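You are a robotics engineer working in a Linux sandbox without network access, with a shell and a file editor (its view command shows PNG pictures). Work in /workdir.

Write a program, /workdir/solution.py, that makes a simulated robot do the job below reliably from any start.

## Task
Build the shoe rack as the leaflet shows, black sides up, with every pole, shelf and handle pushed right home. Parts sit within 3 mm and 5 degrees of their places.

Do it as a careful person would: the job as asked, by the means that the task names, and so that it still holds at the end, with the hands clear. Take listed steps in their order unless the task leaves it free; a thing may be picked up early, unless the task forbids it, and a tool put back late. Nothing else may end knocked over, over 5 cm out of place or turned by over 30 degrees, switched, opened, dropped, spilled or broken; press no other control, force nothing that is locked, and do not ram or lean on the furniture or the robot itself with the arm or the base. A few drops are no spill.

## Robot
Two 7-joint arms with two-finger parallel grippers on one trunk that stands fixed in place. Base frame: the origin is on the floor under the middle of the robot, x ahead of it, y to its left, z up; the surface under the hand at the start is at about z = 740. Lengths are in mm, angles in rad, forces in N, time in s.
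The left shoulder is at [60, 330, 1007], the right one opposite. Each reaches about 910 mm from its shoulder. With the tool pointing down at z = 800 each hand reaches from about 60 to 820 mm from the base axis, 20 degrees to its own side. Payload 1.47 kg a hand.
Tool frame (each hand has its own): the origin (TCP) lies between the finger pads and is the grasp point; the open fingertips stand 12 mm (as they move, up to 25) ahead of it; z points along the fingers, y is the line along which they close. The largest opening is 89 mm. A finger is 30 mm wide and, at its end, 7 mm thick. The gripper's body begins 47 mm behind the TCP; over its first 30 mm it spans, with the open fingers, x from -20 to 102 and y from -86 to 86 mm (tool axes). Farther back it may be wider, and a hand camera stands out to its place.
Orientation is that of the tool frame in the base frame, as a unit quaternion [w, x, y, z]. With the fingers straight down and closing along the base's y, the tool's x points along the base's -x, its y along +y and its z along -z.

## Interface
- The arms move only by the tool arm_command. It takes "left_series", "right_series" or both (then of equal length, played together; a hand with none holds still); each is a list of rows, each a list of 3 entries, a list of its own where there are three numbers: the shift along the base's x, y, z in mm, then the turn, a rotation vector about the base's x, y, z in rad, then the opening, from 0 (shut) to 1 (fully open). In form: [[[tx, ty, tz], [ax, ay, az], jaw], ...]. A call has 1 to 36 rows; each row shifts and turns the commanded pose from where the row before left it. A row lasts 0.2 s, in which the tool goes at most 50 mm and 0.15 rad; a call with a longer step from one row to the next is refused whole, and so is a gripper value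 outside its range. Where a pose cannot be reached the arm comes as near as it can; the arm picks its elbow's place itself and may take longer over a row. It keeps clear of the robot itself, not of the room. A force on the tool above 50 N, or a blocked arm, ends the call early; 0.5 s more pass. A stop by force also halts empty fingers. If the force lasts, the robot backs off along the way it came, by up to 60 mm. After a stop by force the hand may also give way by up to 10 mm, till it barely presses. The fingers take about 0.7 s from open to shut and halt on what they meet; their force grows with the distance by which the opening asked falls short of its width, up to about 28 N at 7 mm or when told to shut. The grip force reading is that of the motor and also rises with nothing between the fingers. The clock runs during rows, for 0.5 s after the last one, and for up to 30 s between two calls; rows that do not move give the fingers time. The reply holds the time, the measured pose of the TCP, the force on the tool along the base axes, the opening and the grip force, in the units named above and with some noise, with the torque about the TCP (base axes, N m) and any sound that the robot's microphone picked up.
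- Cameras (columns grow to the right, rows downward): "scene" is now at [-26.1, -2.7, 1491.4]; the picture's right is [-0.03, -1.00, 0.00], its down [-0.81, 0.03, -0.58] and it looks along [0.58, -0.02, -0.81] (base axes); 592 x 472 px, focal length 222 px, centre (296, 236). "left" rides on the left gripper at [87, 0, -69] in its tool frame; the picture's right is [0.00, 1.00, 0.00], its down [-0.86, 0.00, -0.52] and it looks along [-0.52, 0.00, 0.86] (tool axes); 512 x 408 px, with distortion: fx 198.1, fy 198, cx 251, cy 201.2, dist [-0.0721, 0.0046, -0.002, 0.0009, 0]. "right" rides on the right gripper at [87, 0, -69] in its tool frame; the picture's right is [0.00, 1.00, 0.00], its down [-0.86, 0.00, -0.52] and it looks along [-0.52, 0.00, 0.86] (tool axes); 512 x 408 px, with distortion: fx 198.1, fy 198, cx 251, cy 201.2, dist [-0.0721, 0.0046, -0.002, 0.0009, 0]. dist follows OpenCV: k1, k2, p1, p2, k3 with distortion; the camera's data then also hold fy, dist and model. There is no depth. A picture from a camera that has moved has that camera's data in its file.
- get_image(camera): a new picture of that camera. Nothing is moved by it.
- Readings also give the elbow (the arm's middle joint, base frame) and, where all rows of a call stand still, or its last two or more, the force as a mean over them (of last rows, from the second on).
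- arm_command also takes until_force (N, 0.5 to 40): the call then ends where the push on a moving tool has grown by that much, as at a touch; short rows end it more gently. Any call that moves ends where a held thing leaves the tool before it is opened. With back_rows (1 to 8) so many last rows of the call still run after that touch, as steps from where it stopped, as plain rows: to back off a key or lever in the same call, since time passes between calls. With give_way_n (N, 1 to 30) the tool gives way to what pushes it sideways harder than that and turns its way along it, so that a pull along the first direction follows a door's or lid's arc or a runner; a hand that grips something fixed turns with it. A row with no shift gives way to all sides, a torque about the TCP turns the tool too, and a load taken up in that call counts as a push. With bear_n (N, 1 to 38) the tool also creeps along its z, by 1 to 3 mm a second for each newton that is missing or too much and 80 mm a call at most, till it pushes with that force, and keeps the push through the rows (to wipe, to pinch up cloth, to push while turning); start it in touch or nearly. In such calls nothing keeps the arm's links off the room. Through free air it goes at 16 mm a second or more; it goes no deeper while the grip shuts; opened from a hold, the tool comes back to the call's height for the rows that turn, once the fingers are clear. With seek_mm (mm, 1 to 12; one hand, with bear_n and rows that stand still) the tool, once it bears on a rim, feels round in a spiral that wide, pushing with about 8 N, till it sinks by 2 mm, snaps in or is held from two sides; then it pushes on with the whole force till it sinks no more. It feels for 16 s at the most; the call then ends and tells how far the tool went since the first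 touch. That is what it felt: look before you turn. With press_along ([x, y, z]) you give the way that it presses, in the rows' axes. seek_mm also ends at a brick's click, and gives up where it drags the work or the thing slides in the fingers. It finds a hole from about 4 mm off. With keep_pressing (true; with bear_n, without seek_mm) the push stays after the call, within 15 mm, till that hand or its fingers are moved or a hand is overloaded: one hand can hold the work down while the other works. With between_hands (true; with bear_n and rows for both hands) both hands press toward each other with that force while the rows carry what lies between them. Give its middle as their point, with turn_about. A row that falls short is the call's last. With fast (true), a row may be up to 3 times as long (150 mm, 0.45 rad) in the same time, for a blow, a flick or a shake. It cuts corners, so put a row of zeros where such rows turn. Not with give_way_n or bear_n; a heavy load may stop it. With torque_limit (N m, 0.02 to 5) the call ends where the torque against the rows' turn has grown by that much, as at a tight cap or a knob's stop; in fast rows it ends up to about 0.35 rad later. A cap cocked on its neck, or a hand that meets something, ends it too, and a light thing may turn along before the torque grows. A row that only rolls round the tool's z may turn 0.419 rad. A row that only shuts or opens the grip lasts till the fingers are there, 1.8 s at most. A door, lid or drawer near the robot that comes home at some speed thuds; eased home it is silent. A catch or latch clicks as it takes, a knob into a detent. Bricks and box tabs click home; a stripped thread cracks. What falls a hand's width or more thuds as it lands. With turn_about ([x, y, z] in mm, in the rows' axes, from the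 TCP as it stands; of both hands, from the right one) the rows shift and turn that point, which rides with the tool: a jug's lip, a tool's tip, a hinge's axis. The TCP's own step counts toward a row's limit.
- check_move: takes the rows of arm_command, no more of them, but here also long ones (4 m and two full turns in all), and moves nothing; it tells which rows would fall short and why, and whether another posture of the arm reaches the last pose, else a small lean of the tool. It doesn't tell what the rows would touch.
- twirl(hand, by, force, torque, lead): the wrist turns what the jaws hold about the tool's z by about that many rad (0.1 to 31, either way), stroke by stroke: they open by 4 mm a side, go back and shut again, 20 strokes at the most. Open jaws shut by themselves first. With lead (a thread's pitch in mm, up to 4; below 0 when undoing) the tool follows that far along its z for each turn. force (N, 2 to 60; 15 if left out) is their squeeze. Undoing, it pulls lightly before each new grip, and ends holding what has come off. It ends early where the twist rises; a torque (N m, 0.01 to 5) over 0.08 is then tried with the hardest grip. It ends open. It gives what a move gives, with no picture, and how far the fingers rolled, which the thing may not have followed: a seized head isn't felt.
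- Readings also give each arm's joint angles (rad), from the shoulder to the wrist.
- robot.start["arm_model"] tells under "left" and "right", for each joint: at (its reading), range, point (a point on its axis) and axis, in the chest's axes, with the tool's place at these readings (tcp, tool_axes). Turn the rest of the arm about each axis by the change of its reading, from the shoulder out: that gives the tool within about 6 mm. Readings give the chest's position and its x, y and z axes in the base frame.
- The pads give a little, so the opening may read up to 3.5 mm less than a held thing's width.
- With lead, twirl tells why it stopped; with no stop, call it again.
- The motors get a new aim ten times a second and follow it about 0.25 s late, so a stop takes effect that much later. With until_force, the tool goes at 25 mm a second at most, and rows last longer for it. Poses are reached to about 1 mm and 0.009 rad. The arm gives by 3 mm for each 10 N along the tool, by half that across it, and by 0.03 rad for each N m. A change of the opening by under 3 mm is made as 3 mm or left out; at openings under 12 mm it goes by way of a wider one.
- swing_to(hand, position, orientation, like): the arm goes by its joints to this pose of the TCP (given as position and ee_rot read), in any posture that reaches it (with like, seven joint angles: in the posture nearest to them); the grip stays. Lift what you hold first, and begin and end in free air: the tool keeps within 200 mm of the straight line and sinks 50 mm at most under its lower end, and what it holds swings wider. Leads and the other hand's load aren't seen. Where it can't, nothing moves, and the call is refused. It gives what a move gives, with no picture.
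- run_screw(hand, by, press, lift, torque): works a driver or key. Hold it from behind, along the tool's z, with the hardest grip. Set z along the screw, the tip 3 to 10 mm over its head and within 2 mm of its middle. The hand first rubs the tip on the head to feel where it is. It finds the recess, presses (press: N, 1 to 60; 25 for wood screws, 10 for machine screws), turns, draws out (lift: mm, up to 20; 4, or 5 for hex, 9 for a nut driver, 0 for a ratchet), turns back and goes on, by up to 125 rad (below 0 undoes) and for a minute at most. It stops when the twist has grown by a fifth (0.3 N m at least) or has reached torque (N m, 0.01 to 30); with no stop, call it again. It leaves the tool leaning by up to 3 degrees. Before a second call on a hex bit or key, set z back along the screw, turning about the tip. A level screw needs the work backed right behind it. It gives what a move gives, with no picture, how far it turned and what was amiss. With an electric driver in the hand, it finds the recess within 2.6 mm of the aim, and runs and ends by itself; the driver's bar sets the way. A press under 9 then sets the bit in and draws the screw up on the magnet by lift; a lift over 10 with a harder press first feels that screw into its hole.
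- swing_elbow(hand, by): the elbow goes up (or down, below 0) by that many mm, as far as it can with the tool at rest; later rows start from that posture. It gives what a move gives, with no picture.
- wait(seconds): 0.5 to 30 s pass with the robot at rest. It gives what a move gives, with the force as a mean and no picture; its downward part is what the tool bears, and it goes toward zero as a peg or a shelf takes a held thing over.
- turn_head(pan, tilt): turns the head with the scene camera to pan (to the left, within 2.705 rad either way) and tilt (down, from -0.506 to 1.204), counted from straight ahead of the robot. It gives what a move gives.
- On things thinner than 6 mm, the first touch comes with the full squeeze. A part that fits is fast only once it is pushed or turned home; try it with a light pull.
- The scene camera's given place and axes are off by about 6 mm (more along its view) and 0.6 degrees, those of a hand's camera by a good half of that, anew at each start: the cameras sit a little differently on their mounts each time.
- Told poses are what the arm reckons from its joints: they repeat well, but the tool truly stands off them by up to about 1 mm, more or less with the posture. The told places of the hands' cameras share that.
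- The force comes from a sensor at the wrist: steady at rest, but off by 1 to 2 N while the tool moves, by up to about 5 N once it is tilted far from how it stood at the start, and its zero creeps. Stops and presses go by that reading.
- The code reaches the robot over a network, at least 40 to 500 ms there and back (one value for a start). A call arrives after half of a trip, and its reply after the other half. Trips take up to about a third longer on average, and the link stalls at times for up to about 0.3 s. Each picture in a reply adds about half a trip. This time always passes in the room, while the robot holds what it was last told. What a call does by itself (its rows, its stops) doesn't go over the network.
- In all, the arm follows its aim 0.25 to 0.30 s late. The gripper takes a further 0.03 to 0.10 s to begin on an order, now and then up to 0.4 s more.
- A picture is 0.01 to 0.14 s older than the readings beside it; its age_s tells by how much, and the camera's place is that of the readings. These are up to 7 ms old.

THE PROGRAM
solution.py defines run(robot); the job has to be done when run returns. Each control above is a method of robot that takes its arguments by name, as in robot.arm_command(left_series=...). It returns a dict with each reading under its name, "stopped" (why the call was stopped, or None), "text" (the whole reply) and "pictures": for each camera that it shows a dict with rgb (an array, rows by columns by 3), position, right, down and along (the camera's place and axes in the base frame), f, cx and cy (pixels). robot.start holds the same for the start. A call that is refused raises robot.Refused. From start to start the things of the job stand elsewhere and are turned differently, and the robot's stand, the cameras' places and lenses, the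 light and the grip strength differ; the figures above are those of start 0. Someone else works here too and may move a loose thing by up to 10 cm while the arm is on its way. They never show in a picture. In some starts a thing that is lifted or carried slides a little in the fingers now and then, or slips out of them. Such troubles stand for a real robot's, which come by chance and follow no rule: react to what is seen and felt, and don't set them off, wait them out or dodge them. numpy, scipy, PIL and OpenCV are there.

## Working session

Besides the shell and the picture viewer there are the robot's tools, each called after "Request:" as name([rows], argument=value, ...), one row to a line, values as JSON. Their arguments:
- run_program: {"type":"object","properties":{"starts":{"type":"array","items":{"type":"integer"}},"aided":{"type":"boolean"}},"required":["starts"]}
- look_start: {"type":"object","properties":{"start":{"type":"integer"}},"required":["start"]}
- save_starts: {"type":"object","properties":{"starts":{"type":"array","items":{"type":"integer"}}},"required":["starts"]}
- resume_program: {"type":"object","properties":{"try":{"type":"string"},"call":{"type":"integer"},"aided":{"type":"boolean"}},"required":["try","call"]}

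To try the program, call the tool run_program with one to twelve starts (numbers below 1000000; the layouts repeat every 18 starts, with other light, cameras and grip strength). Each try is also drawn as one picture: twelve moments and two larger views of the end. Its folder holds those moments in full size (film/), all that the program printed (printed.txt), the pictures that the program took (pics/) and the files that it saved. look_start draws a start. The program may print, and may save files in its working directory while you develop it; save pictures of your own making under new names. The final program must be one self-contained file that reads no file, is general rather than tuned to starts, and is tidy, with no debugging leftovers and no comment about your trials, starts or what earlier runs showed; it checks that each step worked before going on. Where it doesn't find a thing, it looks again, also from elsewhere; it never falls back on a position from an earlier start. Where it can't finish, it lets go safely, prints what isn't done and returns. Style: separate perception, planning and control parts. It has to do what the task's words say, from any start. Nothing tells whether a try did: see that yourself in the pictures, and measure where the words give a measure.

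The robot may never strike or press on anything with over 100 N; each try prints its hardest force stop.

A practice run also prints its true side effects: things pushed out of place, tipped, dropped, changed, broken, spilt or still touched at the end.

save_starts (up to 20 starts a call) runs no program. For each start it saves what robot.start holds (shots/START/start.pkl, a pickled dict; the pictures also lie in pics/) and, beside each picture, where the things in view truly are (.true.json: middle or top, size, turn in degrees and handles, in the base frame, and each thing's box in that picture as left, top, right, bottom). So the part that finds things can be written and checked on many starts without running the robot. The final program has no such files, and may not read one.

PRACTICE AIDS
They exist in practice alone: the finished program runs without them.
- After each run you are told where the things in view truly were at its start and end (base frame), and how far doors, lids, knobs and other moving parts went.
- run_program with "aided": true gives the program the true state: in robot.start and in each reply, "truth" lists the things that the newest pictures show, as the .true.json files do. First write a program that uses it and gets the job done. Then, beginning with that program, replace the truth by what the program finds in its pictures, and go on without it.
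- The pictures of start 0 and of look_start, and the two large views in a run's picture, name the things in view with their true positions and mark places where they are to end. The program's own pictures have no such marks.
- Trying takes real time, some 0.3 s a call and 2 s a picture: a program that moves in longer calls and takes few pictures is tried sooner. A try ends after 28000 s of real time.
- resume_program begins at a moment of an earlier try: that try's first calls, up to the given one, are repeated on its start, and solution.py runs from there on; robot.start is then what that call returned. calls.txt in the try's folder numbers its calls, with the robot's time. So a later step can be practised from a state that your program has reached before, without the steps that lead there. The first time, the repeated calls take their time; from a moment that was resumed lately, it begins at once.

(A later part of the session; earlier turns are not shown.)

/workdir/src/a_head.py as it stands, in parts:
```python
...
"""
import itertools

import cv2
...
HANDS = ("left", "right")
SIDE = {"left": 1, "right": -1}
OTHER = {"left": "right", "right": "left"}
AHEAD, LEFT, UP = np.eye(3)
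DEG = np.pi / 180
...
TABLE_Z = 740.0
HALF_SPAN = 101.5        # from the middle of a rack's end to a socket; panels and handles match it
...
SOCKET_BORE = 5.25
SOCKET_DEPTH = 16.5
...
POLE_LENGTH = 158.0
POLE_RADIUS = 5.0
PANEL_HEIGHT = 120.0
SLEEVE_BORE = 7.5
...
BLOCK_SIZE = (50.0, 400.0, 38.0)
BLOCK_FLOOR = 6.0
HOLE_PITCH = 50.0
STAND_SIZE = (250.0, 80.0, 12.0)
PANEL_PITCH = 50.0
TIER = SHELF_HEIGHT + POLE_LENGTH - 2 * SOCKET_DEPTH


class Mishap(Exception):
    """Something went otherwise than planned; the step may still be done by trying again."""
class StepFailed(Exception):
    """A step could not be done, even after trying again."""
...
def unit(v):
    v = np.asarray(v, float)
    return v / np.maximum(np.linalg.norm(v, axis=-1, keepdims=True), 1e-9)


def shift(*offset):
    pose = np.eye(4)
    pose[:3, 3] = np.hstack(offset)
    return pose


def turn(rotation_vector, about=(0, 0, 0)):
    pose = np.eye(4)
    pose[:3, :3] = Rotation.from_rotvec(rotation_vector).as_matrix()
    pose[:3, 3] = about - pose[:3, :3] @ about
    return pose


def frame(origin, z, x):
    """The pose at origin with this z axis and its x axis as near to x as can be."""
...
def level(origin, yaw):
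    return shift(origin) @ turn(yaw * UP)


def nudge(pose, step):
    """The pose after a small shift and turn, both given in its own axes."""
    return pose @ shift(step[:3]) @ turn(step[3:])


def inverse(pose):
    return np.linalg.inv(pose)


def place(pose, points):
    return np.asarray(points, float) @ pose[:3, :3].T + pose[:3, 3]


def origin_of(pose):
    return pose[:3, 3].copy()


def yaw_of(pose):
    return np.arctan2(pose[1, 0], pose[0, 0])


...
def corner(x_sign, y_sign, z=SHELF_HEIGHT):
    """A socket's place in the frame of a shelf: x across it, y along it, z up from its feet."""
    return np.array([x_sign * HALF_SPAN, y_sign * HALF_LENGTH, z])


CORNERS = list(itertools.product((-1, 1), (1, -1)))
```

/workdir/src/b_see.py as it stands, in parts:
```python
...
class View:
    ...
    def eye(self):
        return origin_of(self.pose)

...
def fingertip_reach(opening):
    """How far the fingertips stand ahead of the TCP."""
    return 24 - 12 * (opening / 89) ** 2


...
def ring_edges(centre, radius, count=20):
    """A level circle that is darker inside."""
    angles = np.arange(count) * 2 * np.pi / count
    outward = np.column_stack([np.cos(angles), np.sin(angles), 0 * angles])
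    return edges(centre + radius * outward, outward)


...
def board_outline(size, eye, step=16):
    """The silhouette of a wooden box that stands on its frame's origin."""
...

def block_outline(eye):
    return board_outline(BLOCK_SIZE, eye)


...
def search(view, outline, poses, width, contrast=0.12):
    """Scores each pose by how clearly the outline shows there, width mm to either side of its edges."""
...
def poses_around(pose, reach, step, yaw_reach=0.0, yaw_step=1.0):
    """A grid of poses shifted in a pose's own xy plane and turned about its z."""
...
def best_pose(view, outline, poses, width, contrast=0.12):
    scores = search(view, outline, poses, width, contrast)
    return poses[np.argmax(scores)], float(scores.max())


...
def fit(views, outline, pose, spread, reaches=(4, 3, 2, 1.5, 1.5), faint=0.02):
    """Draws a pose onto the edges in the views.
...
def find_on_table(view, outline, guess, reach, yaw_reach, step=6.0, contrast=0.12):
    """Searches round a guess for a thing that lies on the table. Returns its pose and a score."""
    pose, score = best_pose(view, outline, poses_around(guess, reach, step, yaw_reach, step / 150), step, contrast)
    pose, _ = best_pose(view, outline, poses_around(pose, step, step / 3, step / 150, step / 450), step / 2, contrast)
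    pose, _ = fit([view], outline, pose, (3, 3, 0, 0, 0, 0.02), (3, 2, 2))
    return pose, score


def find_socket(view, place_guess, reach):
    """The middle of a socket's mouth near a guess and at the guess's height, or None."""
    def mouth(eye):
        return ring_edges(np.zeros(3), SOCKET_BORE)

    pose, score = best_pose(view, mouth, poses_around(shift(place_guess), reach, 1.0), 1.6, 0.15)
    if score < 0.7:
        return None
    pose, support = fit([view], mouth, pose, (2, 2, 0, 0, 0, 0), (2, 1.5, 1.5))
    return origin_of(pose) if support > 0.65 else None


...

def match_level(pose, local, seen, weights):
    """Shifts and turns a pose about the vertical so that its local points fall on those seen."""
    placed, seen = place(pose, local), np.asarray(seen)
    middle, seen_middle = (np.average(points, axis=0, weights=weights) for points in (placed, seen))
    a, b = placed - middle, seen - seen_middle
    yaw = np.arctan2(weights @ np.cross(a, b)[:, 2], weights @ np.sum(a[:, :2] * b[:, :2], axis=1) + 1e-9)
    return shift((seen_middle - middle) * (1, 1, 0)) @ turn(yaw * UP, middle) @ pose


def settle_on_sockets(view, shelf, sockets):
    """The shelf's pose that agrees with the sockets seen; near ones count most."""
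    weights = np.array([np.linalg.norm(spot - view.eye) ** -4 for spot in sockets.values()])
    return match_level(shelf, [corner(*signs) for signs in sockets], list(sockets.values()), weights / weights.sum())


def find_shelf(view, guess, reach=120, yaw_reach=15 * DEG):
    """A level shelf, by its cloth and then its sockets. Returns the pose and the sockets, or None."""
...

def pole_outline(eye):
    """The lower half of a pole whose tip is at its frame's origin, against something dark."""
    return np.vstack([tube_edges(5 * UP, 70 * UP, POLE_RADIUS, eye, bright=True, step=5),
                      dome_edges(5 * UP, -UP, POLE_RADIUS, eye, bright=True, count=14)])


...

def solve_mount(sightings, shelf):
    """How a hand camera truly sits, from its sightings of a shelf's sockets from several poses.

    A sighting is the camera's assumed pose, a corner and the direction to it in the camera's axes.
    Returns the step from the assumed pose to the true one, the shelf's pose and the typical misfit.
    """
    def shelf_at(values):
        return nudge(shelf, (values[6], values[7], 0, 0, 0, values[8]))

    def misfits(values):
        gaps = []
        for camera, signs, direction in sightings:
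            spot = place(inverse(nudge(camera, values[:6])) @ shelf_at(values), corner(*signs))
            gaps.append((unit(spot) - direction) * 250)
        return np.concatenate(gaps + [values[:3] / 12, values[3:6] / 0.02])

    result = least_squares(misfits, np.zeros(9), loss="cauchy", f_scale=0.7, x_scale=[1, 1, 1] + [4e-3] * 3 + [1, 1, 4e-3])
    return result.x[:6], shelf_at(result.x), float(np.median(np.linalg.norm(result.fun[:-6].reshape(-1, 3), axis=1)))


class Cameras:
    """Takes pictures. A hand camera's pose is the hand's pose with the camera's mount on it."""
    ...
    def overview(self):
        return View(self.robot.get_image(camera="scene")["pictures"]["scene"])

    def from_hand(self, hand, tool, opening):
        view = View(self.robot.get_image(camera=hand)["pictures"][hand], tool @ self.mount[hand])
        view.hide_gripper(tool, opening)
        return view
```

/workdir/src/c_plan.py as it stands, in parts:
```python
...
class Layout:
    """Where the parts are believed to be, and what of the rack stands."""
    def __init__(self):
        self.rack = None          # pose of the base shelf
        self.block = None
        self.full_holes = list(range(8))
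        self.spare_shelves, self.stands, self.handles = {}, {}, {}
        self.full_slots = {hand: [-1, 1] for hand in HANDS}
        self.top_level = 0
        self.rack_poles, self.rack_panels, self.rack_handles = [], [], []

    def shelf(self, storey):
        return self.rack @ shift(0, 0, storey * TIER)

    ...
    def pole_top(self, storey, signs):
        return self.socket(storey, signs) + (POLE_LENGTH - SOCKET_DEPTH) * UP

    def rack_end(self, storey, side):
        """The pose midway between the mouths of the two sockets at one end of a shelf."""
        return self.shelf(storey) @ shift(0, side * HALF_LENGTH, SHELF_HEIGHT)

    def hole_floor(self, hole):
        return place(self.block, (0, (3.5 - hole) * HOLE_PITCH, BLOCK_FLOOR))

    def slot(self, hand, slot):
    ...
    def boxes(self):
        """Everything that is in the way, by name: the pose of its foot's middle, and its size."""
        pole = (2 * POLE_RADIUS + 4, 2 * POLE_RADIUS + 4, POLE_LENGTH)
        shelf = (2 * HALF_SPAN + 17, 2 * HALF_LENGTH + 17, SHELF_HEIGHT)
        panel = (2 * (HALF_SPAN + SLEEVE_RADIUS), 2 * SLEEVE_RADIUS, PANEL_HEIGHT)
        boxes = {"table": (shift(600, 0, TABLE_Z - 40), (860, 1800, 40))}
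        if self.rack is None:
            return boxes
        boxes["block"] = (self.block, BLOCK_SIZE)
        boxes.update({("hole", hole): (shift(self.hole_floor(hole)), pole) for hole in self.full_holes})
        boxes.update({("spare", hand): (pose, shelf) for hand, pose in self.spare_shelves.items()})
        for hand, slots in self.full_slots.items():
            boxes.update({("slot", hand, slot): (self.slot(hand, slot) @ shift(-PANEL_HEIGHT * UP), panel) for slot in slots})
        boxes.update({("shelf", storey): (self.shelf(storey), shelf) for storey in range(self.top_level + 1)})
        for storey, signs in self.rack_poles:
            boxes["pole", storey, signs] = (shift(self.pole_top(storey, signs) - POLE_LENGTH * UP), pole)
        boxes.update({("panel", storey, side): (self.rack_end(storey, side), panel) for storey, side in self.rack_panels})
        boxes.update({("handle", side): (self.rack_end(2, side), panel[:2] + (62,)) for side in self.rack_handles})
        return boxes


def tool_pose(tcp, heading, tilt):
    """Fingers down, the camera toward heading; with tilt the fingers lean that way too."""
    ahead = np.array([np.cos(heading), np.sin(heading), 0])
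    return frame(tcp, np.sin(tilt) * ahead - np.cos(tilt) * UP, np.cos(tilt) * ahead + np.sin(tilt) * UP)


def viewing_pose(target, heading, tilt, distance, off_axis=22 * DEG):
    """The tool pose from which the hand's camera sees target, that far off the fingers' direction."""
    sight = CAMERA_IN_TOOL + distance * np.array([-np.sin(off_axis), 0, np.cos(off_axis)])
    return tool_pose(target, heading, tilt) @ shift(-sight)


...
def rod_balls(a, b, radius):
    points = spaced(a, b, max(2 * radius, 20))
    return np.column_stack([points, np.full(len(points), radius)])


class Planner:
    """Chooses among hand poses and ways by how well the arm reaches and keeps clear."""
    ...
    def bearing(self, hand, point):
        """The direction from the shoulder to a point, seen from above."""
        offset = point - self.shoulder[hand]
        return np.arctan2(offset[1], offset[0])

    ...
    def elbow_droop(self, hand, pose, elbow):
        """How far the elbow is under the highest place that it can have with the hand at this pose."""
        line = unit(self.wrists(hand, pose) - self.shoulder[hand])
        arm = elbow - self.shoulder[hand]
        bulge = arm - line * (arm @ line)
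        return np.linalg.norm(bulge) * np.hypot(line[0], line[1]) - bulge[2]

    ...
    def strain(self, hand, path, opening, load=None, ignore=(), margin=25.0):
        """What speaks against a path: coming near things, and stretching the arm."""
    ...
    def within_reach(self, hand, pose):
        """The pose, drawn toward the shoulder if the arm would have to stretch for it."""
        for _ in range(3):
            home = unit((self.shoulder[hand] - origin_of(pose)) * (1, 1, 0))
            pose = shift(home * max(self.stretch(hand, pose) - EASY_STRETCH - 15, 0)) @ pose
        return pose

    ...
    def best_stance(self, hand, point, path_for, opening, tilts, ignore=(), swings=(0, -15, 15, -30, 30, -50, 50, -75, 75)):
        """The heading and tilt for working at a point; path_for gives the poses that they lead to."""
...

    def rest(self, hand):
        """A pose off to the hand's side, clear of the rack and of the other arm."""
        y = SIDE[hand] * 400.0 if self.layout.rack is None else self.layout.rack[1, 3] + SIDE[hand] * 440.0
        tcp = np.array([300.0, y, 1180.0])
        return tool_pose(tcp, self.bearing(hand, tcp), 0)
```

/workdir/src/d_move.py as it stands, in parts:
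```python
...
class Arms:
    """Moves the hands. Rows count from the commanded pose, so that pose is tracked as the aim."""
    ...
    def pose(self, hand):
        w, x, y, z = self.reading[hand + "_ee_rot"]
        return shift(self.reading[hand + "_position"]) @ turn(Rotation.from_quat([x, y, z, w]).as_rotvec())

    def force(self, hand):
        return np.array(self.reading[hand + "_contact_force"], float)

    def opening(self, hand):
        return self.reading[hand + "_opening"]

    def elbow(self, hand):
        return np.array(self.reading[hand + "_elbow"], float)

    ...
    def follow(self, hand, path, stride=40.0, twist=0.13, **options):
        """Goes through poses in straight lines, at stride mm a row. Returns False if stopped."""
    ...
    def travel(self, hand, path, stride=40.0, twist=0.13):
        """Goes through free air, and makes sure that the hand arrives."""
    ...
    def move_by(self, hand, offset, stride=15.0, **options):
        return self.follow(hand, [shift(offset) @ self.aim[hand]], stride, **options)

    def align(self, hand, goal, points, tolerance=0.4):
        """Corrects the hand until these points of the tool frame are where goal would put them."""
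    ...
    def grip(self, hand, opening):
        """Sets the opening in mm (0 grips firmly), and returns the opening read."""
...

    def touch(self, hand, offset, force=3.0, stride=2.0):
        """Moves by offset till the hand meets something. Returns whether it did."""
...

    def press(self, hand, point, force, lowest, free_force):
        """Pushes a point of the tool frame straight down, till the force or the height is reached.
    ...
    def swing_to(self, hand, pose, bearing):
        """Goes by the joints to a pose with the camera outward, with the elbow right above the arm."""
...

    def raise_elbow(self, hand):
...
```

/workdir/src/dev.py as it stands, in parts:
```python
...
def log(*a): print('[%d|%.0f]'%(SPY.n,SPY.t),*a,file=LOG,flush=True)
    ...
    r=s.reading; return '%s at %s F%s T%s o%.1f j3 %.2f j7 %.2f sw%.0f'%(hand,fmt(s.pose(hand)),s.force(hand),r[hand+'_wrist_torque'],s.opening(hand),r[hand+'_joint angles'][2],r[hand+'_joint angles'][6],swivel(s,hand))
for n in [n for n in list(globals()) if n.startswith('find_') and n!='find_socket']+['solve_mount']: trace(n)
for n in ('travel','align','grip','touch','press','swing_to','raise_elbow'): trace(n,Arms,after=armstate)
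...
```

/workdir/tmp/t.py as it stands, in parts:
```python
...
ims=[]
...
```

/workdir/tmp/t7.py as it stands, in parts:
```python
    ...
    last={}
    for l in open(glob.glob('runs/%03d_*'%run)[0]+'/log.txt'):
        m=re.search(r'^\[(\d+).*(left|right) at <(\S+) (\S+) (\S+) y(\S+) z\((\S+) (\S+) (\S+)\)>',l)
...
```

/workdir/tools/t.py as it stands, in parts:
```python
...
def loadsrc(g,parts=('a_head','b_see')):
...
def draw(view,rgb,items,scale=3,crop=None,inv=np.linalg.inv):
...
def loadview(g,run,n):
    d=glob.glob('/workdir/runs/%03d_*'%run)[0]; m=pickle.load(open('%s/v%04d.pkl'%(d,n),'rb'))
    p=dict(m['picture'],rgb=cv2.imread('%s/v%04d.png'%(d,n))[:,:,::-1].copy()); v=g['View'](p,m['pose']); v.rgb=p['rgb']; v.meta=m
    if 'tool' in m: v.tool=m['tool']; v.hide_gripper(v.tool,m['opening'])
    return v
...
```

View /workdir/tmp/o.png

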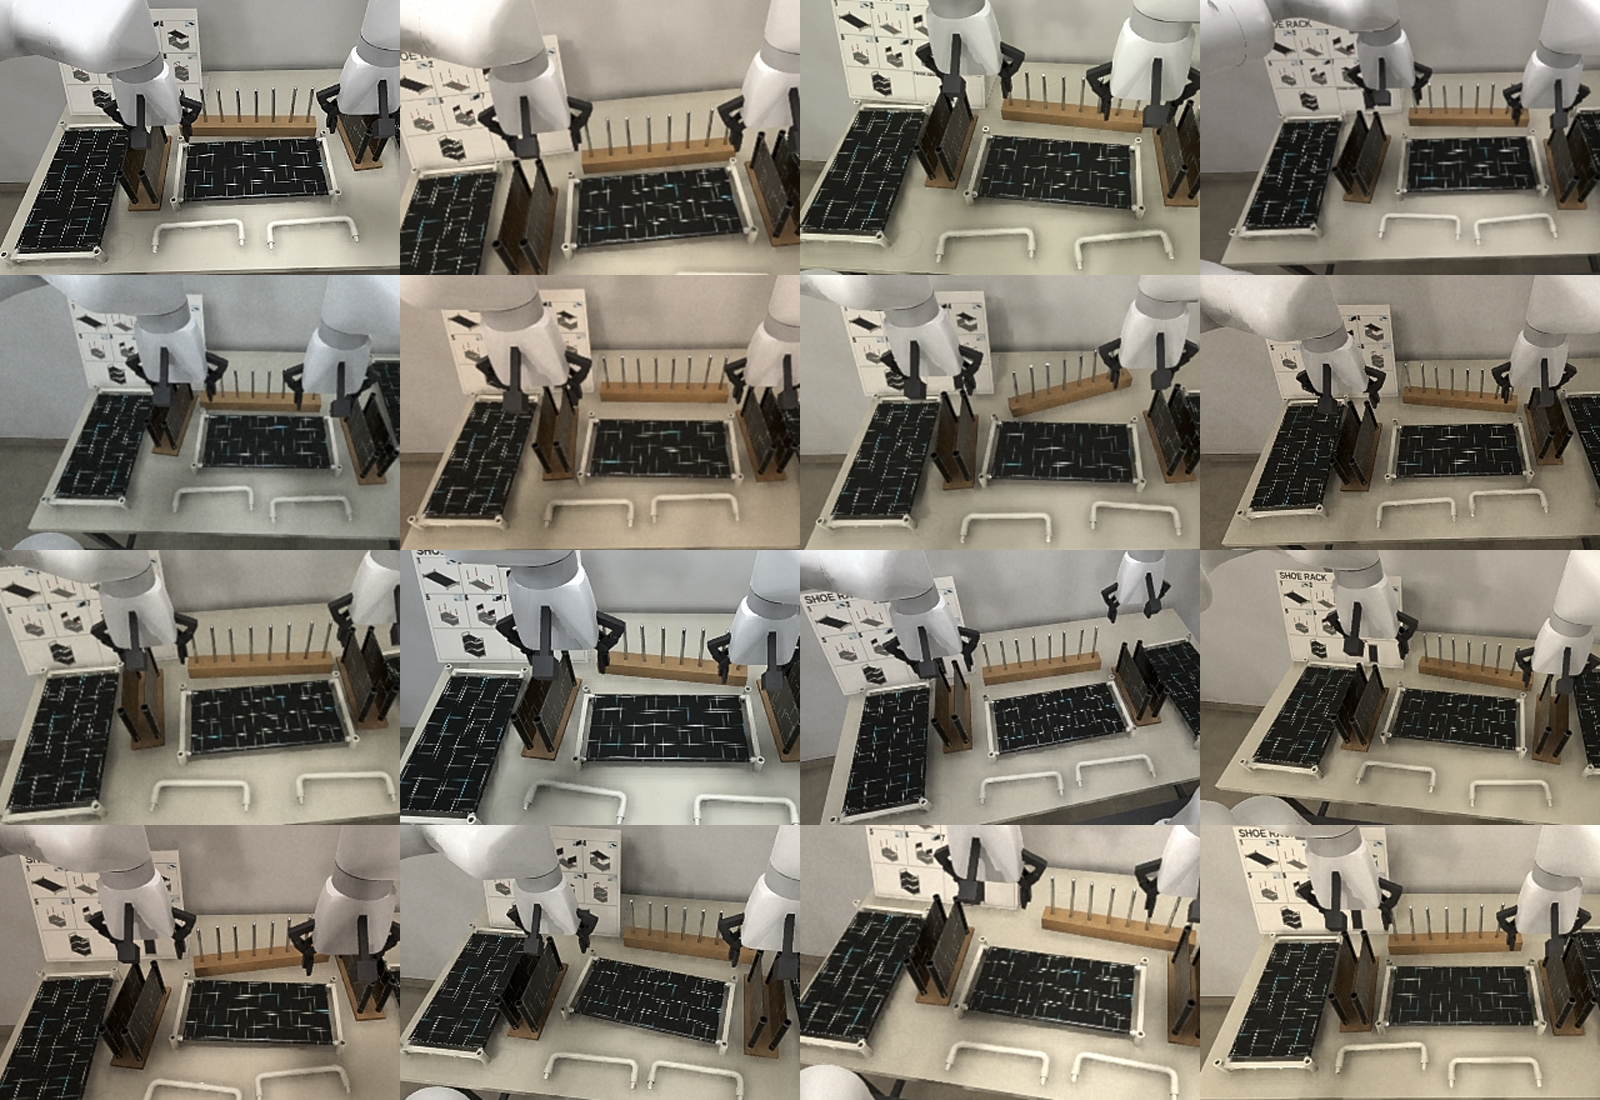

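```bash
cd /workdir && python3 tools/up.py tmp/o.png 4 runs/013_start0/v0003.png:130,115,290,225 && cat > tmp/a.py <<'E'
import sys; sys.path.insert(0,'tools')
from t import *
loadsrc(globals())
v=loadview(globals(),13,3)
def ray(u,w): return v.pose[:3,:3]@np.array([(u-v.centre[0])/v.focal[0],(w-v.centre[1])/v.focal[1],1])
r=ray(250,202); b=v.eye+r*(740-v.eye[2])/r[2]; print(b)
r=ray(246,130); t=v.eye+r*(b[1]-v.eye[1])/r[1]; print(t)
r=ray(142,130); 
for z in (1000,1040): print(v.eye+r*(z-v.eye[2])/r[2], v.eye+ray(246,130)*(z-v.eye[2])/ray(246,130)[2])
r=ray(160,202); b=v.eye+r*(740-v.eye[2])/r[2]; print(b)
E
python3 tmp/a.py
```

```text
[710.59852297 186.1204592  740.        ]
[938.66158043 186.1204592  960.20614459]
[ 881.46571507  600.13796829 1000.        ] [ 866.37994194  171.9751637  1000.        ]
[ 807.58165198  551.0669086  1040.        ] [ 793.72386201  157.75659115 1040.        ]
[725.38066331 605.77999589 740.        ]
```

View /workdir/tmp/o.png

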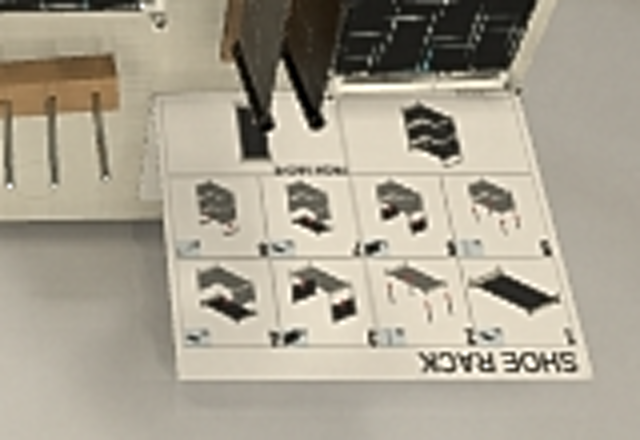

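```bash
cd /workdir && python3 - <<'E'
import re
def sub(path, a, b, n=1):
    s=open(path).read(); assert s.count(a)>=1,(path,a); open(path,'w').write(s.replace(a,b,n))
sub('src/a_head.py','HOLE_PITCH = 50.0\n','HOLE_PITCH = 50.0\nHOLE_RADIUS = 5.5\n')
sub('src/a_head.py','''CORNERS = list(''','''def hole_in_block(hole, z=BLOCK_SIZE[2]):
    """A hole's place in the frame of the block; the holes are counted from the left."""
    return np.array([0, (3.5 - hole) * HOLE_PITCH, z])


CORNERS = list(''')
sub('src/b_see.py','''def block_outline(eye):
    return board_outline(BLOCK_SIZE, eye)
''','''def block_outline(eye, empty_holes=()):
    holes = [ring_edges(hole_in_block(hole), HOLE_RADIUS) for hole in empty_holes]
    return np.vstack([board_outline(BLOCK_SIZE, eye)] + holes)
''')
s=open('src/b_see.py').read()
a=s.index('def find_socket(view'); b=s.index('def match_level')
s=s[:a]+'''def find_bore(view, guess, radius, reach, rim=1.6, contrast=0.15):
    """The middle of a dark, level opening near a guess and at the guess's height, or None."""
    def mouth(eye):
        return ring_edges(np.zeros(3), radius)

    pose, score = best_pose(view, mouth, poses_around(shift(guess), reach, 1.0), rim, contrast)
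    if score < 0.7:
        return None
    pose, support = fit([view], mouth, pose, (2, 2, 0, 0, 0, 0), (2, 1.5, 1.5), faint=contrast / 7.5)
    return origin_of(pose) if support > 0.65 else None


def find_sockets(view, shelf, reach, corners=CORNERS):
    """The sockets of a shelf that the view shows, by corner."""
    found = {signs: find_bore(view, place(shelf, corner(*signs)), SOCKET_BORE, reach) for signs in corners}
    return {signs: spot for signs, spot in found.items() if spot is not None}


def find_panel(view, guess, reach):
    """The pose of the middle of an upright panel's top edge, by the mouths of its sleeves, or None."""
    local = [(-HALF_SPAN, 0, 0), (HALF_SPAN, 0, 0)]
    mouths = [find_bore(view, spot, SLEEVE_BORE, reach, 1.1, 0.04) for spot in place(guess, local)]
    if mouths[0] is None or mouths[1] is None or abs(np.linalg.norm(mouths[1] - mouths[0]) - 2 * HALF_SPAN) > 4:
        return None
    return match_level(guess, local, mouths, np.ones(2))


'''+s[b:]
a=s.index('def pole_outline'); b=s.index('def solve_mount')
s=s[:a]+s[b:]
open('src/b_see.py','w').write(s)
sub('src/c_plan.py','''        return place(self.block, (0, (3.5 - hole) * HOLE_PITCH, BLOCK_FLOOR))
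''','''        return place(self.block, hole_in_block(hole, BLOCK_FLOOR))

    def empty_holes(self):
        return [hole for hole in range(8) if hole not in self.full_holes]
''')
sub('src/c_plan.py','''        self.block = None
''','''        self.block = self.leaflet = None
''')
sub('src/c_plan.py','''        boxes["block"] = (self.block, BLOCK_SIZE)
''','''        boxes["block"] = (self.block, BLOCK_SIZE)
        boxes["leaflet"] = (self.leaflet, LEAFLET_SIZE)
''')
sub('src/a_head.py','PANEL_PITCH = 50.0\n','PANEL_PITCH = 50.0\nLEAFLET_SIZE = (10.0, 480.0, 300.0)\nLEAFLET_LEAN = 25 * DEG\n')
sub('src/a_head.py','import itertools\n','import functools\nimport itertools\n')
sub('src/c_plan.py','''    def shelf(self, storey):''','''    def fence_off_leaflet(self):
        """The leaflet leans back from behind the left spare shelf, to the left of the block."""
        to_rack = inverse(self.rack)
        behind = place(to_rack @ self.spare_shelves["left"], [corner(*signs) for signs in CORNERS])[:, 0].max()
        beside = place(to_rack @ self.block, (0, BLOCK_SIZE[1] / 2, 0))[1]
        self.leaflet = self.rack @ shift(behind + 15, beside + 20 + LEAFLET_SIZE[1] / 2, 0) @ turn(LEAFLET_LEAN * LEFT)

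    def shelf(self, storey):''')
sub('src/c_plan.py','''    def rest(self, hand):''','''    def best_hold(self, hand, holds, paths, opening, ignore=()):
        """Of the hand's poses on a part, in order of liking, the one that suits the part's paths best."""
        def cost(index):
            return 2 * index + sum(self.strain(hand, [pose @ holds[index] for pose in path], opening, None, ignore)
                                   for path in paths)

        return holds[min(range(len(holds)), key=cost)]

    def rest(self, hand):''')
E
cat > src/e_job.py <<'E'

# ======================================================================================
# The job
# ======================================================================================

POLE_GRIP = 25.0          # how far under its top a pole is held
FINGERTIPS = np.array([0, 0, fingertip_reach(0)])
TRIES = 4


class Builder:
    """Builds the rack in the leaflet's order. Each hand serves its own end of the rack."""

    def __init__(self, robot):
        self.arms = Arms(robot)
        self.cameras = Cameras(robot, self.arms.aim)
        self.layout = Layout()
        self.planner = Planner(robot, self.layout)
        self.loads = {hand: None for hand in HANDS}
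        self.at_rest = {hand: False for hand in HANDS}

    def steps(self):
        """The steps as (name, method, arguments)."""
        steps = [("finding the parts", self.survey, ())]
        steps += [(f"checking the {hand} camera", self.calibrate, (hand,)) for hand in HANDS]
        for storey in (0, 1):
            for hand, x_sign in itertools.product(HANDS, (-1, 1)):
                name = f"{'front' if x_sign < 0 else 'rear'} {hand} pole on shelf {storey + 1}"
                steps.append((name, self.fit_pole, (hand, storey, (x_sign, SIDE[hand]))))
            steps += [(f"{hand} panel on shelf {storey + 1}", self.fit_panel, (hand, storey)) for hand in HANDS[::-1]]
            break
        return steps

    # ---- getting about ----

    def look(self, hand):
        return self.cameras.from_hand(hand, self.arms.pose(hand), self.arms.opening(hand))

    def go(self, hand, goal, ignore=(), stride=40.0):
        route = self.planner.route(hand, self.arms.aim[hand], goal, self.arms.opening(hand), self.loads[hand], ignore)
        self.at_rest[hand] = False
        self.arms.travel(hand, route, stride)
        if self.planner.elbow_droop(hand, goal, self.arms.elbow(hand)) > 15:
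            self.arms.raise_elbow(hand)

    def rest(self, hand):
        if self.at_rest[hand]:
            return
        self.go(hand, self.planner.rest(hand))
        self.at_rest[hand] = True

    # ---- finding things ----

    def survey(self):
        for hand in HANDS:
            pose = self.planner.rest(hand)
            self.arms.swing_to(hand, pose, self.planner.bearing(hand, origin_of(pose)))
        view, layout = self.cameras.overview(), self.layout
        layout.rack, _ = find_on_table(view, cloth_outline, level((500, 0, TABLE_Z), 0), (160, 240), 25 * DEG, 8)
        layout.block, _ = find_on_table(view, block_outline, layout.rack @ shift(240, 0, 0), (120, 200), 35 * DEG, 8, 0.3)
        for hand in HANDS:
            beside = layout.rack @ shift(60, SIDE[hand] * 300, 0)
            layout.stands[hand], _ = find_on_table(view, stand_outline, beside, (200, 100), 25 * DEG, 8, 0.3)
            beyond = layout.rack @ shift(60, SIDE[hand] * 500, 0) @ turn(-SIDE[hand] * 90 * DEG * UP)
            layout.spare_shelves[hand], _ = find_on_table(view, cloth_outline, beyond, (140, 220), 25 * DEG, 8)
        layout.fence_off_leaflet()

    def calibrate(self, hand):
        """Finds how the hand's camera sits, from views of the base shelf's sockets."""
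        self.rest(OTHER[hand])
        self.arms.grip(hand, 0)
        layout, sightings = self.layout, []
        for swing, tilt, distance, inward in ((0, 20, 330, 130), (80, 5, 270, 0), (-80, 5, 270, 60),
                                              (-30, 35, 270, 30), (10, 0, 250, 0)):
            target = place(layout.rack_end(0, SIDE[hand]), (0, -SIDE[hand] * inward, 0))
            heading = self.planner.bearing(hand, target) + SIDE[hand] * swing * DEG
            self.go(hand, viewing_pose(target, heading, tilt * DEG, distance))
            view = self.look(hand)
            found = find_shelf(view, layout.rack, 60 if sightings else 120)
            if found:
                layout.rack, sockets = found
                sightings += [(view.pose, signs, unit((spot - view.eye) @ view.pose[:3, :3])) for signs, spot in sockets.items()]
        step, layout.rack, misfit = solve_mount(sightings, layout.rack)
        self.cameras.mount[hand] = nudge(self.cameras.mount[hand], step)
        layout.block = self.find_fixture(hand, "block", block_outline, layout.block, 0.7)
        layout.stands[hand] = self.find_fixture(hand, "panel stand", stand_outline, layout.stands[hand], 0.4)

    def find_fixture(self, hand, name, outline, guess, clear_score):
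        """Finds a wooden fixture from right above it, or else from other sides."""
        target = origin_of(guess) + 30 * UP
        for swing, tilt, distance in ((0, 20, 320), (-25, 30, 350), (25, 25, 350)):
            heading = (yaw_of(guess) + self.planner.bearing(hand, target)) / 2 + swing * DEG
            self.go(hand, self.planner.within_reach(hand, viewing_pose(target, heading, tilt * DEG, distance, 14 * DEG)))
            pose, score = find_on_table(self.look(hand), outline, guess, 70, 10 * DEG, 5, 0.3)
            if score > clear_score:
                return pose
        raise Mishap(f"the {name} was not found")

    # ---- poles ----

    def fit_pole(self, hand, storey, signs):
        self.rest(OTHER[hand])
        held = self.fetch_pole(hand)
        self.insert_pole(hand, storey, signs, held)
        self.press_home(hand, self.layout.pole_top(storey, signs), POLE_RADIUS, [("pole", storey, signs)])

    def track_block(self, view):
        outline = functools.partial(block_outline, empty_holes=self.layout.empty_holes())
        self.layout.block, support = fit([view], outline, self.layout.block, (2, 2, 0, 0, 0, 0.005))

    def fetch_pole(self, hand):
        """Draws a pole from the block. Returns the pose of its tip in the tool frame."""
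        layout, arms = self.layout, self.arms
        own = [hole for hole in layout.full_holes if (hole < 4) == (hand == "left")]
        hole = min(own, key=lambda hole: abs(hole - 3.5))

        def approach(heading, tilt):
            spot = layout.hole_floor(hole) + (POLE_LENGTH - POLE_GRIP) * UP
            return [tool_pose(spot + rise * UP, heading, tilt) for rise in (60, 0)]

        arms.grip(hand, 30)
        tilts = [tilt * DEG for tilt in (15, 20, 10, 25, 30, 5, 35)]
        stance = self.planner.best_stance(hand, layout.hole_floor(hole), approach, 30, tilts, [("hole", hole)])
        for _ in range(TRIES):
            self.go(hand, approach(*stance)[0])
            self.track_block(self.look(hand))
            hover, grasp = approach(*stance)
            if arms.follow(hand, [grasp], 5.0, until_force=5.0):
                arms.align(hand, grasp, np.zeros(3), 0.7)
                if 7 < arms.grip(hand, 0) < 12:
                    gripped_at = arms.pose(hand)[2, 3]
                    layout.full_holes.remove(hole)
                    arms.move_by(hand, (BLOCK_SIZE[2] - BLOCK_FLOOR + 30) * UP, 6.0)
                    self.track_block(self.look(hand))
                    tip = layout.hole_floor(hole) + (arms.pose(hand)[2, 3] - gripped_at) * UP
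                    held = inverse(arms.pose(hand)) @ level(tip, stance[0])
                    self.loads[hand] = rod_balls(place(held, 5 * UP), np.zeros(3), POLE_RADIUS)
                    return held
                arms.grip(hand, 30)
            arms.travel(hand, [hover], 15.0)
        raise StepFailed("no pole could be taken from the block")

    def insert_pole(self, hand, storey, signs, held):
        layout, arms = self.layout, self.arms
        tilt = np.arccos(-held[2, 2])
        for attempt in range(TRIES):
            socket = layout.socket(storey, signs)

            def above_socket(heading, tilt):
                return [level(socket + rise * UP, heading) @ inverse(held) for rise in (20, -SOCKET_DEPTH)]

            heading, _ = self.planner.best_stance(hand, socket, above_socket, 10, [tilt], swings=(0, -20, 20, -40, 40))
            self.go(hand, level(socket + 25 * UP, heading) @ shift(-45, 0, 0) @ inverse(held))
            view = self.look(hand)
            sockets = find_sockets(view, layout.shelf(storey), 10, [c for c in CORNERS if (storey, c) not in layout.rack_poles])
            if signs not in sockets:
                continue
            layout.rack = settle_on_sockets(view, layout.shelf(storey), sockets) @ shift(0, 0, -storey * TIER)
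            socket = sockets[signs]
            point = origin_of(held)
            hover = level(socket + 4 * UP, heading) @ inverse(held)
            arms.travel(hand, [shift(12 * UP) @ hover, hover], 15.0)
            arms.align(hand, hover, point)
            free = arms.force(hand)
            if arms.touch(hand, -15 * UP, 4.0) and place(arms.pose(hand), point)[2] < socket[2] - 3.5:
                arms.press(hand, point, 20.0, socket[2] - SOCKET_DEPTH, free)
                arms.grip(hand, 26)
                self.loads[hand] = None
                layout.rack_poles.append((storey, signs))
                arms.move_by(hand, (POLE_GRIP + 42) * UP)
                return
            arms.travel(hand, [shift(12 * UP) @ hover], 10.0)
        raise StepFailed("the pole did not go into its socket")

    def press_home(self, hand, top, radius, ignore, force=33.0):
        """Presses with the shut fingertips on a spot that is at top once the part is home."""
        arms = self.arms
        arms.grip(hand, 0)

        def approach(heading, tilt):
            touching = tool_pose(top - radius * UP, heading, tilt) @ shift(-FINGERTIPS - radius * UP)
            return [shift(rise * UP) @ touching for rise in (22, 0)]

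        tilts = [tilt * DEG for tilt in (5, 10, 15, 20)]
        hover, home = approach(*self.planner.best_stance(hand, top, approach, 0, tilts, ignore, swings=(0, -30, 30)))
        self.go(hand, hover, ignore)
        arms.align(hand, hover, FINGERTIPS, 0.7)
        free, wanted = arms.force(hand), place(home, FINGERTIPS)[2]
        arms.touch(hand, -28 * UP, 3.0, 2.5)
        height, push = arms.press(hand, FINGERTIPS, force, wanted - 8, free)
        arms.travel(hand, [hover], 10.0)
        return height - wanted, push

    # ---- panels ----

    def fit_panel(self, hand, storey):
        self.rest(OTHER[hand])
        layout, arms, side = self.layout, self.arms, SIDE[hand]
        slot = min(layout.full_slots[hand])
        holds = [tool_pose((offset, 0, 3), 0, tilt * DEG) for offset in (0, -25, 25, -50) for tilt in (5, 15, 25)]
        over_poles = POLE_LENGTH - SOCKET_DEPTH + 10
        start, end = layout.slot(hand, slot), layout.rack_end(storey, side) @ shift(PANEL_HEIGHT * UP)
        hold = self.planner.best_hold(hand, holds, [[start, shift(130 * UP) @ start], [shift(over_poles * UP) @ end, end]],
                                      24, [("slot", hand, slot)])
        arms.grip(hand, 40)
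        self.go(hand, start @ shift(-50, 0, 90) @ hold)
        panel = find_panel(self.look(hand), start, 10)
        arms.grip(hand, 24)
        self.go(hand, panel @ shift(32 * UP) @ hold, [("slot", hand, slot)])
        arms.follow(hand, [panel @ hold], 5.0, until_force=4.0)
        arms.align(hand, panel @ hold, np.zeros(3), 0.7)
        arms.grip(hand, 0)
        held = inverse(arms.pose(hand)) @ panel
        self.look(hand)
        layout.full_slots[hand].remove(slot)
        arms.move_by(hand, 130 * UP, 15.0)
        self.loads[hand] = np.vstack([rod_balls(place(held, (-HALF_SPAN, 0, -z)), place(held, (HALF_SPAN, 0, -z)), 10)
                                      for z in (10, 60, 110)])
        self.look(hand)
        self.go(hand, end @ shift(0, side * 45, over_poles) @ inverse(held))
        self.look(hand)
        hover = end @ shift(over_poles * UP) @ inverse(held)
        arms.travel(hand, [hover], 15.0)
        arms.align(hand, hover, place(held, [(s * HALF_SPAN, 0, -PANEL_HEIGHT) for s in (1, -1)]), 0.8)
        self.look(hand)
        arms.touch(hand, -(over_poles + 4) * UP, 3.0, 4.5)
        self.look(hand)
        arms.grip(hand, 24)
        self.loads[hand] = None
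        layout.rack_panels.append((storey, side))
        arms.move_by(hand, 70 * UP)
        self.look(hand)
E
sed -i "s/n!='find_socket'/n!='find_bore'/" src/dev.py && python3 tools/mk.py truth=pole,panel
```

```text
(no output)
```

Request:
run_program(starts=[0], aided=true)

```text
start 0: the program ran to its end; ended at 306 s after 231 calls; force stops 0; side effects: none; picture: runs/014_start0/film.png
truly, at the start (base frame, mm): cloth shelf middle [461.0, -37.0, 763.0], turned -90.0 degrees; cloth shelf middle [470.0, 460.0, 763.0], turned 1.0 degrees; cloth shelf middle [473.0, -503.0, 763.0], turned -1.0 degrees; steel pole middle [667.0, 102.0, 825.0], turned -86.0 degrees; steel pole middle [674.0, 52.0, 825.0], turned -86.0 degrees; steel pole middle [675.0, 5.0, 825.0], turned -86.0 degrees; steel pole middle [679.0, -46.0, 825.0], turned -86.0 degrees; sleeved panel middle [525.0, 258.0, 812.0], turned -88.0 degrees; sleeved panel middle [470.0, -299.0, 812.0], turned -90.0 degrees; steel pole middle [683.0, -96.0, 825.0], turned -86.0 degrees; steel pole middle [689.0, -144.0, 825.0], turned -86.0 degrees; steel pole middle [694.0, -197.0, 825.0], turned -86.0 degrees; steel pole middle [698.0, -245.0, 825.0], turned -86.0 degrees; sleeved panel middle [524.0, 308.0, 812.0], turned -88.0 degrees; sleeved panel middle [470.0, -349.0, 812.0], turned -90.0 degrees; rack handle middle [279.0, 130.0, 748.0], turned -1.0 degrees
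truly, at the end (base frame, mm): cloth shelf middle [459.0, -35.0, 763.0], turned -90.0 degrees; cloth shelf middle [470.0, 460.0, 763.0], turned 1.0 degrees; cloth shelf middle [473.0, -503.0, 763.0], turned -1.0 degrees; steel pole middle [667.0, 102.0, 825.0], turned -86.0 degrees; steel pole middle [674.0, 52.0, 825.0], turned -86.0 degrees; steel pole middle [561.0, 166.0, 850.0], turned -26.0 degrees; steel pole middle [358.0, 168.0, 850.0], turned -53.0 degrees; sleeved panel middle [525.0, 258.0, 812.0], turned -88.0 degrees; sleeved panel middle [470.0, -299.0, 812.0], turned -90.0 degrees; steel pole middle [355.0, -237.0, 849.0], turned -139.0 degrees; steel pole middle [559.0, -239.0, 849.0], turned -141.0 degrees; steel pole middle [694.0, -197.0, 825.0], turned -86.0 degrees; steel pole middle [698.0, -245.0, 825.0], turned -86.0 degrees; sleeved panel middle [524.0, 308.0, 812.0], turned -88.0 degrees; sleeved panel middle [470.0, -349.0, 812.0], turned -90.0 degrees; rack handle middle [279.0, 130.0, 748.0], turned -1.0 degrees
step 7 right panel on shelf 1 call 231 ValueError('matmul: Input operand 0 does not have enough dimensions (has 0, gufunc core with signature (n?,k),(k,m?)->(n?,m?) requires 1)')
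calls 231 clock 306.3 cpu 6
```

```bash
cd /workdir && cat > tools/lg.py <<'E'
#!/usr/bin/env python3
"""lg.py RUN [from_step [to_step]] [-g regex] [-v regex] : compact log"""
import sys,glob,re
a=sys.argv[1:]; g=v=None
if '-g' in a: i=a.index('-g'); g=a[i+1]; del a[i:i+2]
if '-v' in a: i=a.index('-v'); v=a[i+1]; del a[i:i+2]
d=glob.glob('/workdir/runs/%03d_*'%int(a[0]))[0]; lo=int(a[1]) if len(a)>1 else 0; hi=int(a[2]) if len(a)>2 else 999
step=-1
for l in open(d+'/log.txt'):
    m=re.search(r'===== (\d+)',l)
    if m: step=int(m.group(1))
    if not lo<=step<=hi: continue
    if not m and ((g and not re.search(g,l)) or (v and re.search(v,l))): continue
    l=re.sub(r' T\[[^\]]*\]','',l); l=re.sub(r' j3 \S+ j7 \S+','',l); l=l.replace('  -> None','').replace(' z(0.000 0.000 1.000)','').replace('  ->',' ->'); l=re.sub(r'\|\d+\]',']',l); l=re.sub(r' +',' ',l)
    print(l.rstrip()[:230])
E
python3 tools/lg.py 14 1 -g 'find_on_table|touch|press|align|panel|sockets|>>|raise' | grep -v "^\[[0-9]\]\|^\[1[0-9]\]" | tail -62
```

```text
[20] find_on_table -> (<683.7 -71.5 740.0 y4.63>, 0.694)
[22] find_on_table -> (<683.1 -69.3 740.0 y4.71>, 0.727)
[24] find_on_table -> (<523.9 284.0 740.0 y1.72>, 0.672)
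[24] ===== 2 checking the right camera
[28] find_on_table -> (<460.1 -35.8 740.0 y-0.46>, 0.921)
[28] find_sockets -> {(-1, 1):[361.1 166.2 786. ], (-1, -1):[ 357.7 -236.9 786. ], (1, 1):[562.9 163.4 786. ], (1, -1):[ 559.6 -238.3 786. ]}
[30] find_on_table -> (<461.0 -48.5 740.0 y-0.60>, 0.573)
[30] find_sockets -> {(-1, -1):[ 358.8 -238.2 786. ], (1, 1):[564.7 165.5 786. ], (1, -1):[ 560.2 -240.1 786. ]}
[32] find_on_table -> (<461.1 -51.4 740.0 y-0.50>, 0.597)
[32] find_sockets -> {(-1, -1):[ 358.1 -237.9 786. ], (1, -1):[ 559.8 -239.6 786. ]}
[34] find_on_table -> (<460.8 -42.3 740.0 y-0.40>, 0.827)
[34] find_sockets -> {(-1, 1):[360.8 164.3 786. ], (-1, -1):[ 358.1 -238. 786. ], (1, -1):[ 559.9 -239.3 786. ]}
[36] find_on_table -> (<459.1 -49.2 740.0 y-0.58>, 0.729)
[36] find_sockets -> {(-1, 1):[361.3 167.2 786. ], (1, -1):[ 559.8 -240.1 786. ]}
[39] find_on_table -> (<683.4 -71.0 740.0 y4.37>, 0.664)
[41] find_on_table -> (<684.2 -72.6 740.0 y4.39>, 0.762)
[43] find_on_table -> (<469.5 -323.3 740.0 y0.50>, 0.677)
[43] ===== 3 front left pole on shelf 1
[50] align left at <682.1 -45.3 878.9 y-61.04 z(0.165 -0.301 -0.939)> F[-0.1 0. 0.9] o30.0 sw5
[55] find_sockets -> {(-1, 1):[360.7 167.2 786. ], (1, 1):[563.8 166.3 786. ]}
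[60] align left at <360.8 167.1 923.0 y-28.93 z(0.301 -0.165 -0.939)> F[-0.2 0.2 0.7] o10.1 sw-6
[61] touch -> True left at <361.6 166.5 911.8 y-28.93 z(0.301 -0.165 -0.939)> F[-0.6 0. 0.9] o10.1 sw-6
[74] press -> (770.301, 19.500) left at <360.9 166.4 903.1 y-28.95 z(0.304 -0.168 -0.938)> F[0. 0.1 0.6] o10.1 sw-6
[78] align left at <358.2 169.0 973.4 y-28.16 z(0.080 -0.041 -0.996)> F[-0.1 0.1 0.5] o0.0 sw-6
[79] touch -> True left at <358.3 168.6 952.2 y-28.16 z(0.080 -0.041 -0.996)> F[-0.1 0.2 1. ] o0.0 sw-6
[87] press -> (926.801, 31.800) left at <357.6 168.4 951.2 y-28.15 z(0.083 -0.046 -0.995)> F[-0.2 0.2 2.6] o0.0 sw-6
[88] press_home -> (-0.680, 31.800)
[88] ===== 4 rear left pole on shelf 1
[96] align left at <678.7 5.5 879.3 y-77.70 z(0.053 -0.254 -0.966)> F[-0.1 -0.1 0.6] o30.0 sw6
[101] find_sockets -> {(1, 1):[562.5 167. 786. ]}
[106] align left at <562.3 168.2 923.1 y-18.17 z(0.247 -0.088 -0.965)> F[-0.3 0. 0.5] o10.1 sw0
[107] touch -> True left at <562.5 168.1 912.0 y-18.17 z(0.247 -0.088 -0.965)> F[-0.4 0.1 0.8] o10.1 sw0
[120] press -> (770.509, 18.900) left at <561.9 168.0 903.5 y-18.20 z(0.251 -0.088 -0.964)> F[-0.1 -0.1 0.5] o10.1 sw0
[126] align left at <559.9 167.9 972.8 y-17.85 z(0.085 -0.025 -0.996)> F[-0.3 -0.4 0. ] o0.0 sw0
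[127] touch -> True left at <560.6 167.9 952.6 y-17.85 z(0.085 -0.025 -0.996)> F[0.2 0.1 0.9] o0.0 sw0
[137] press -> (926.490, 32.700) left at <560.5 167.8 951.1 y-17.74 z(0.081 -0.023 -0.996)> F[ 0. -0.1 2.6] o0.0 sw0
[138] press_home -> (-0.991, 32.700)
[138] ===== 5 front right pole on shelf 1
[144] align right at <684.5 -95.0 878.7 y70.98 z(0.090 0.247 -0.965)> F[0.3 0. 0.2] o30.0 sw6
[149] find_sockets -> {(-1, -1):[ 358. -237.6 786. ]}
[154] align right at <356.9 -236.7 922.6 y17.68 z(0.255 0.078 -0.964)> F[0.1 0.3 0.2] o10.1 sw-12
[155] touch -> True right at <357.3 -237.6 911.3 y17.68 z(0.255 0.078 -0.964)> F[0.6 0.3 0.5] o10.1 sw-11
[168] press -> (769.599, 19.700) right at <357.3 -237.4 902.3 y17.43 z(0.255 0.079 -0.964)> F[0.8 0.4 0.7] o10.1 sw-11
[172] align right at <355.4 -238.3 972.9 y17.27 z(0.083 0.025 -0.996)> F[ 0.2 0. -0.2] o0.0 sw-11
[173] touch -> True right at <356.2 -238.1 952.8 y17.27 z(0.083 0.025 -0.996)> F[0.2 0. 0.6] o0.0 sw-10
[180] press -> (926.995, 32.200) right at <355.5 -237.8 951.5 y17.04 z(0.085 0.027 -0.996)> F[0.5 0.3 2.4] o0.0 sw-10
[181] press_home -> (-0.486, 32.200)
[181] ===== 6 rear right pole on shelf 1
[186] align right at <688.3 -145.1 878.8 y66.40 z(0.105 0.237 -0.966)> F[ 0.5 -0.1 0.2] o30.0 sw6
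[191] find_sockets -> {(1, -1):[ 559.4 -239.1 786. ]}
[196] align right at <558.8 -237.9 922.7 y10.46 z(0.253 0.041 -0.967)> F[ 0.6 0.3 -0.3] o10.1 sw0
[197] touch -> True right at <559.5 -237.7 911.8 y10.46 z(0.255 0.041 -0.966)> F[0.5 0.2 0.2] o10.1 sw0
[211] press -> (770.800, 19.200) right at <559.2 -238.5 903.7 y10.30 z(0.257 0.047 -0.965)> F[ 0.6 0. -0.1] o10.1 sw0
[216] align right at <557.1 -239.9 973.4 y10.44 z(0.088 0.020 -0.996)> F[ 0. -0.1 0. ] o0.0 sw0
[217] touch -> True right at <556.7 -239.6 953.3 y10.44 z(0.086 0.020 -0.996)> F[0.3 0.2 0.6] o0.0 sw0
[226] press -> (927.399, 32.400) right at <557.9 -239.2 951.9 y10.45 z(0.085 0.016 -0.996)> F[0. 0.1 2.2] o0.0 sw1
[227] press_home -> (-0.082, 32.400)
[227] ===== 7 right panel on shelf 1
[230] find_panel
 File "solution.py", line 1008, in fit_panel
 self.go(hand, panel @ shift(32 * UP) @ hold, [("slot", hand, slot)])
```

```bash
cd /workdir && python3 tools/lg.py 14 3 -g 'truth' | tail -18; cat > tmp/a.py <<'E'
import sys; sys.path.insert(0,'tools')
from t import *
loadsrc(globals())
v=loadview(globals(),14,230)
g=level((469.5,-323.3,740),0.5*DEG)@shift(0,25,132)
def mouth(eye): return ring_edges(np.zeros(3),7.5)
it=[]
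for spot in place(g,[(-101.5,0,0),(101.5,0,0)]):
    p,s=best_pose(v,mouth,poses_around(shift(spot),10,1.0),1.1,0.04); q,sup=fit([v],mouth,p,(2,2,0,0,0,0),(2,1.5,1.5),0.005); print(spot,origin_of(p),s,origin_of(q),sup); it.append((mouth,q))
cv2.imwrite('tmp/o.png',draw(v,v.rgb,it,scale=3,crop=(130,40,380,360)))
E
python3 tmp/a.py
```

```text
[43] ===== 3 front left pole on shelf 1
[48] truth
[53] truth po[680, -45, 887]|-86.0,1
[55] truth po[321, 189, 891]|-53.0,1
[88] ===== 4 rear left pole on shelf 1
[91] truth po[359, 167, 849]|-53.0,0
[99] truth po[677, 5, 887]|-85.0,1 po[359, 167, 849]|-53.0,0
[101] truth po[519, 180, 890]|-26.0,1 po[359, 167, 849]|-53.0,0
[138] ===== 5 front right pole on shelf 1
[142] truth po[562, 167, 848]|-26.0,0 po[359, 167, 849]|-53.0,0
[147] truth po[562, 167, 848]|-26.0,0 po[359, 167, 849]|-53.0,0 po[684, -97, 887]|-86.0,1
[149] truth po[562, 167, 848]|-26.0,0 po[359, 167, 849]|-53.0,0 po[312, -252, 889]|-139.0,1
[181] ===== 6 rear right pole on shelf 1
[184] truth po[562, 166, 849]|-26.0,0 po[359, 167, 850]|-53.0,0 po[356, -238, 848]|-139.0,0
[189] truth po[562, 166, 849]|-26.0,0 po[359, 167, 850]|-53.0,0 po[356, -238, 848]|-139.0,0 po[689, -144, 887]|-86.0,2
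[191] truth po[562, 166, 849]|-26.0,0 po[359, 167, 850]|-53.0,0 po[356, -238, 848]|-139.0,0 po[517, -247, 890]|-142.0,2
[227] ===== 7 right panel on shelf 1
[230] truth po[561, 166, 850]|-26.0,0 po[358, 168, 850]|-53.0,0 po[355, -237, 849]|-139.0,0 po[559, -239, 849]|-141.0,0
[ 367.78570142 -299.18669528  872.        ] [ 366.78570142 -299.18669528  872.        ] 0.9999955892562866 [ 367.3064121  -299.19509514  872.        ] 0.7995437979698181
[ 570.7779718  -297.41520857  872.        ] [ 560.7779718  -298.41520857  872.        ] 0.6159154176712036 [ 559.67103232 -298.31164054  872.        ] 0.4562154710292816
```

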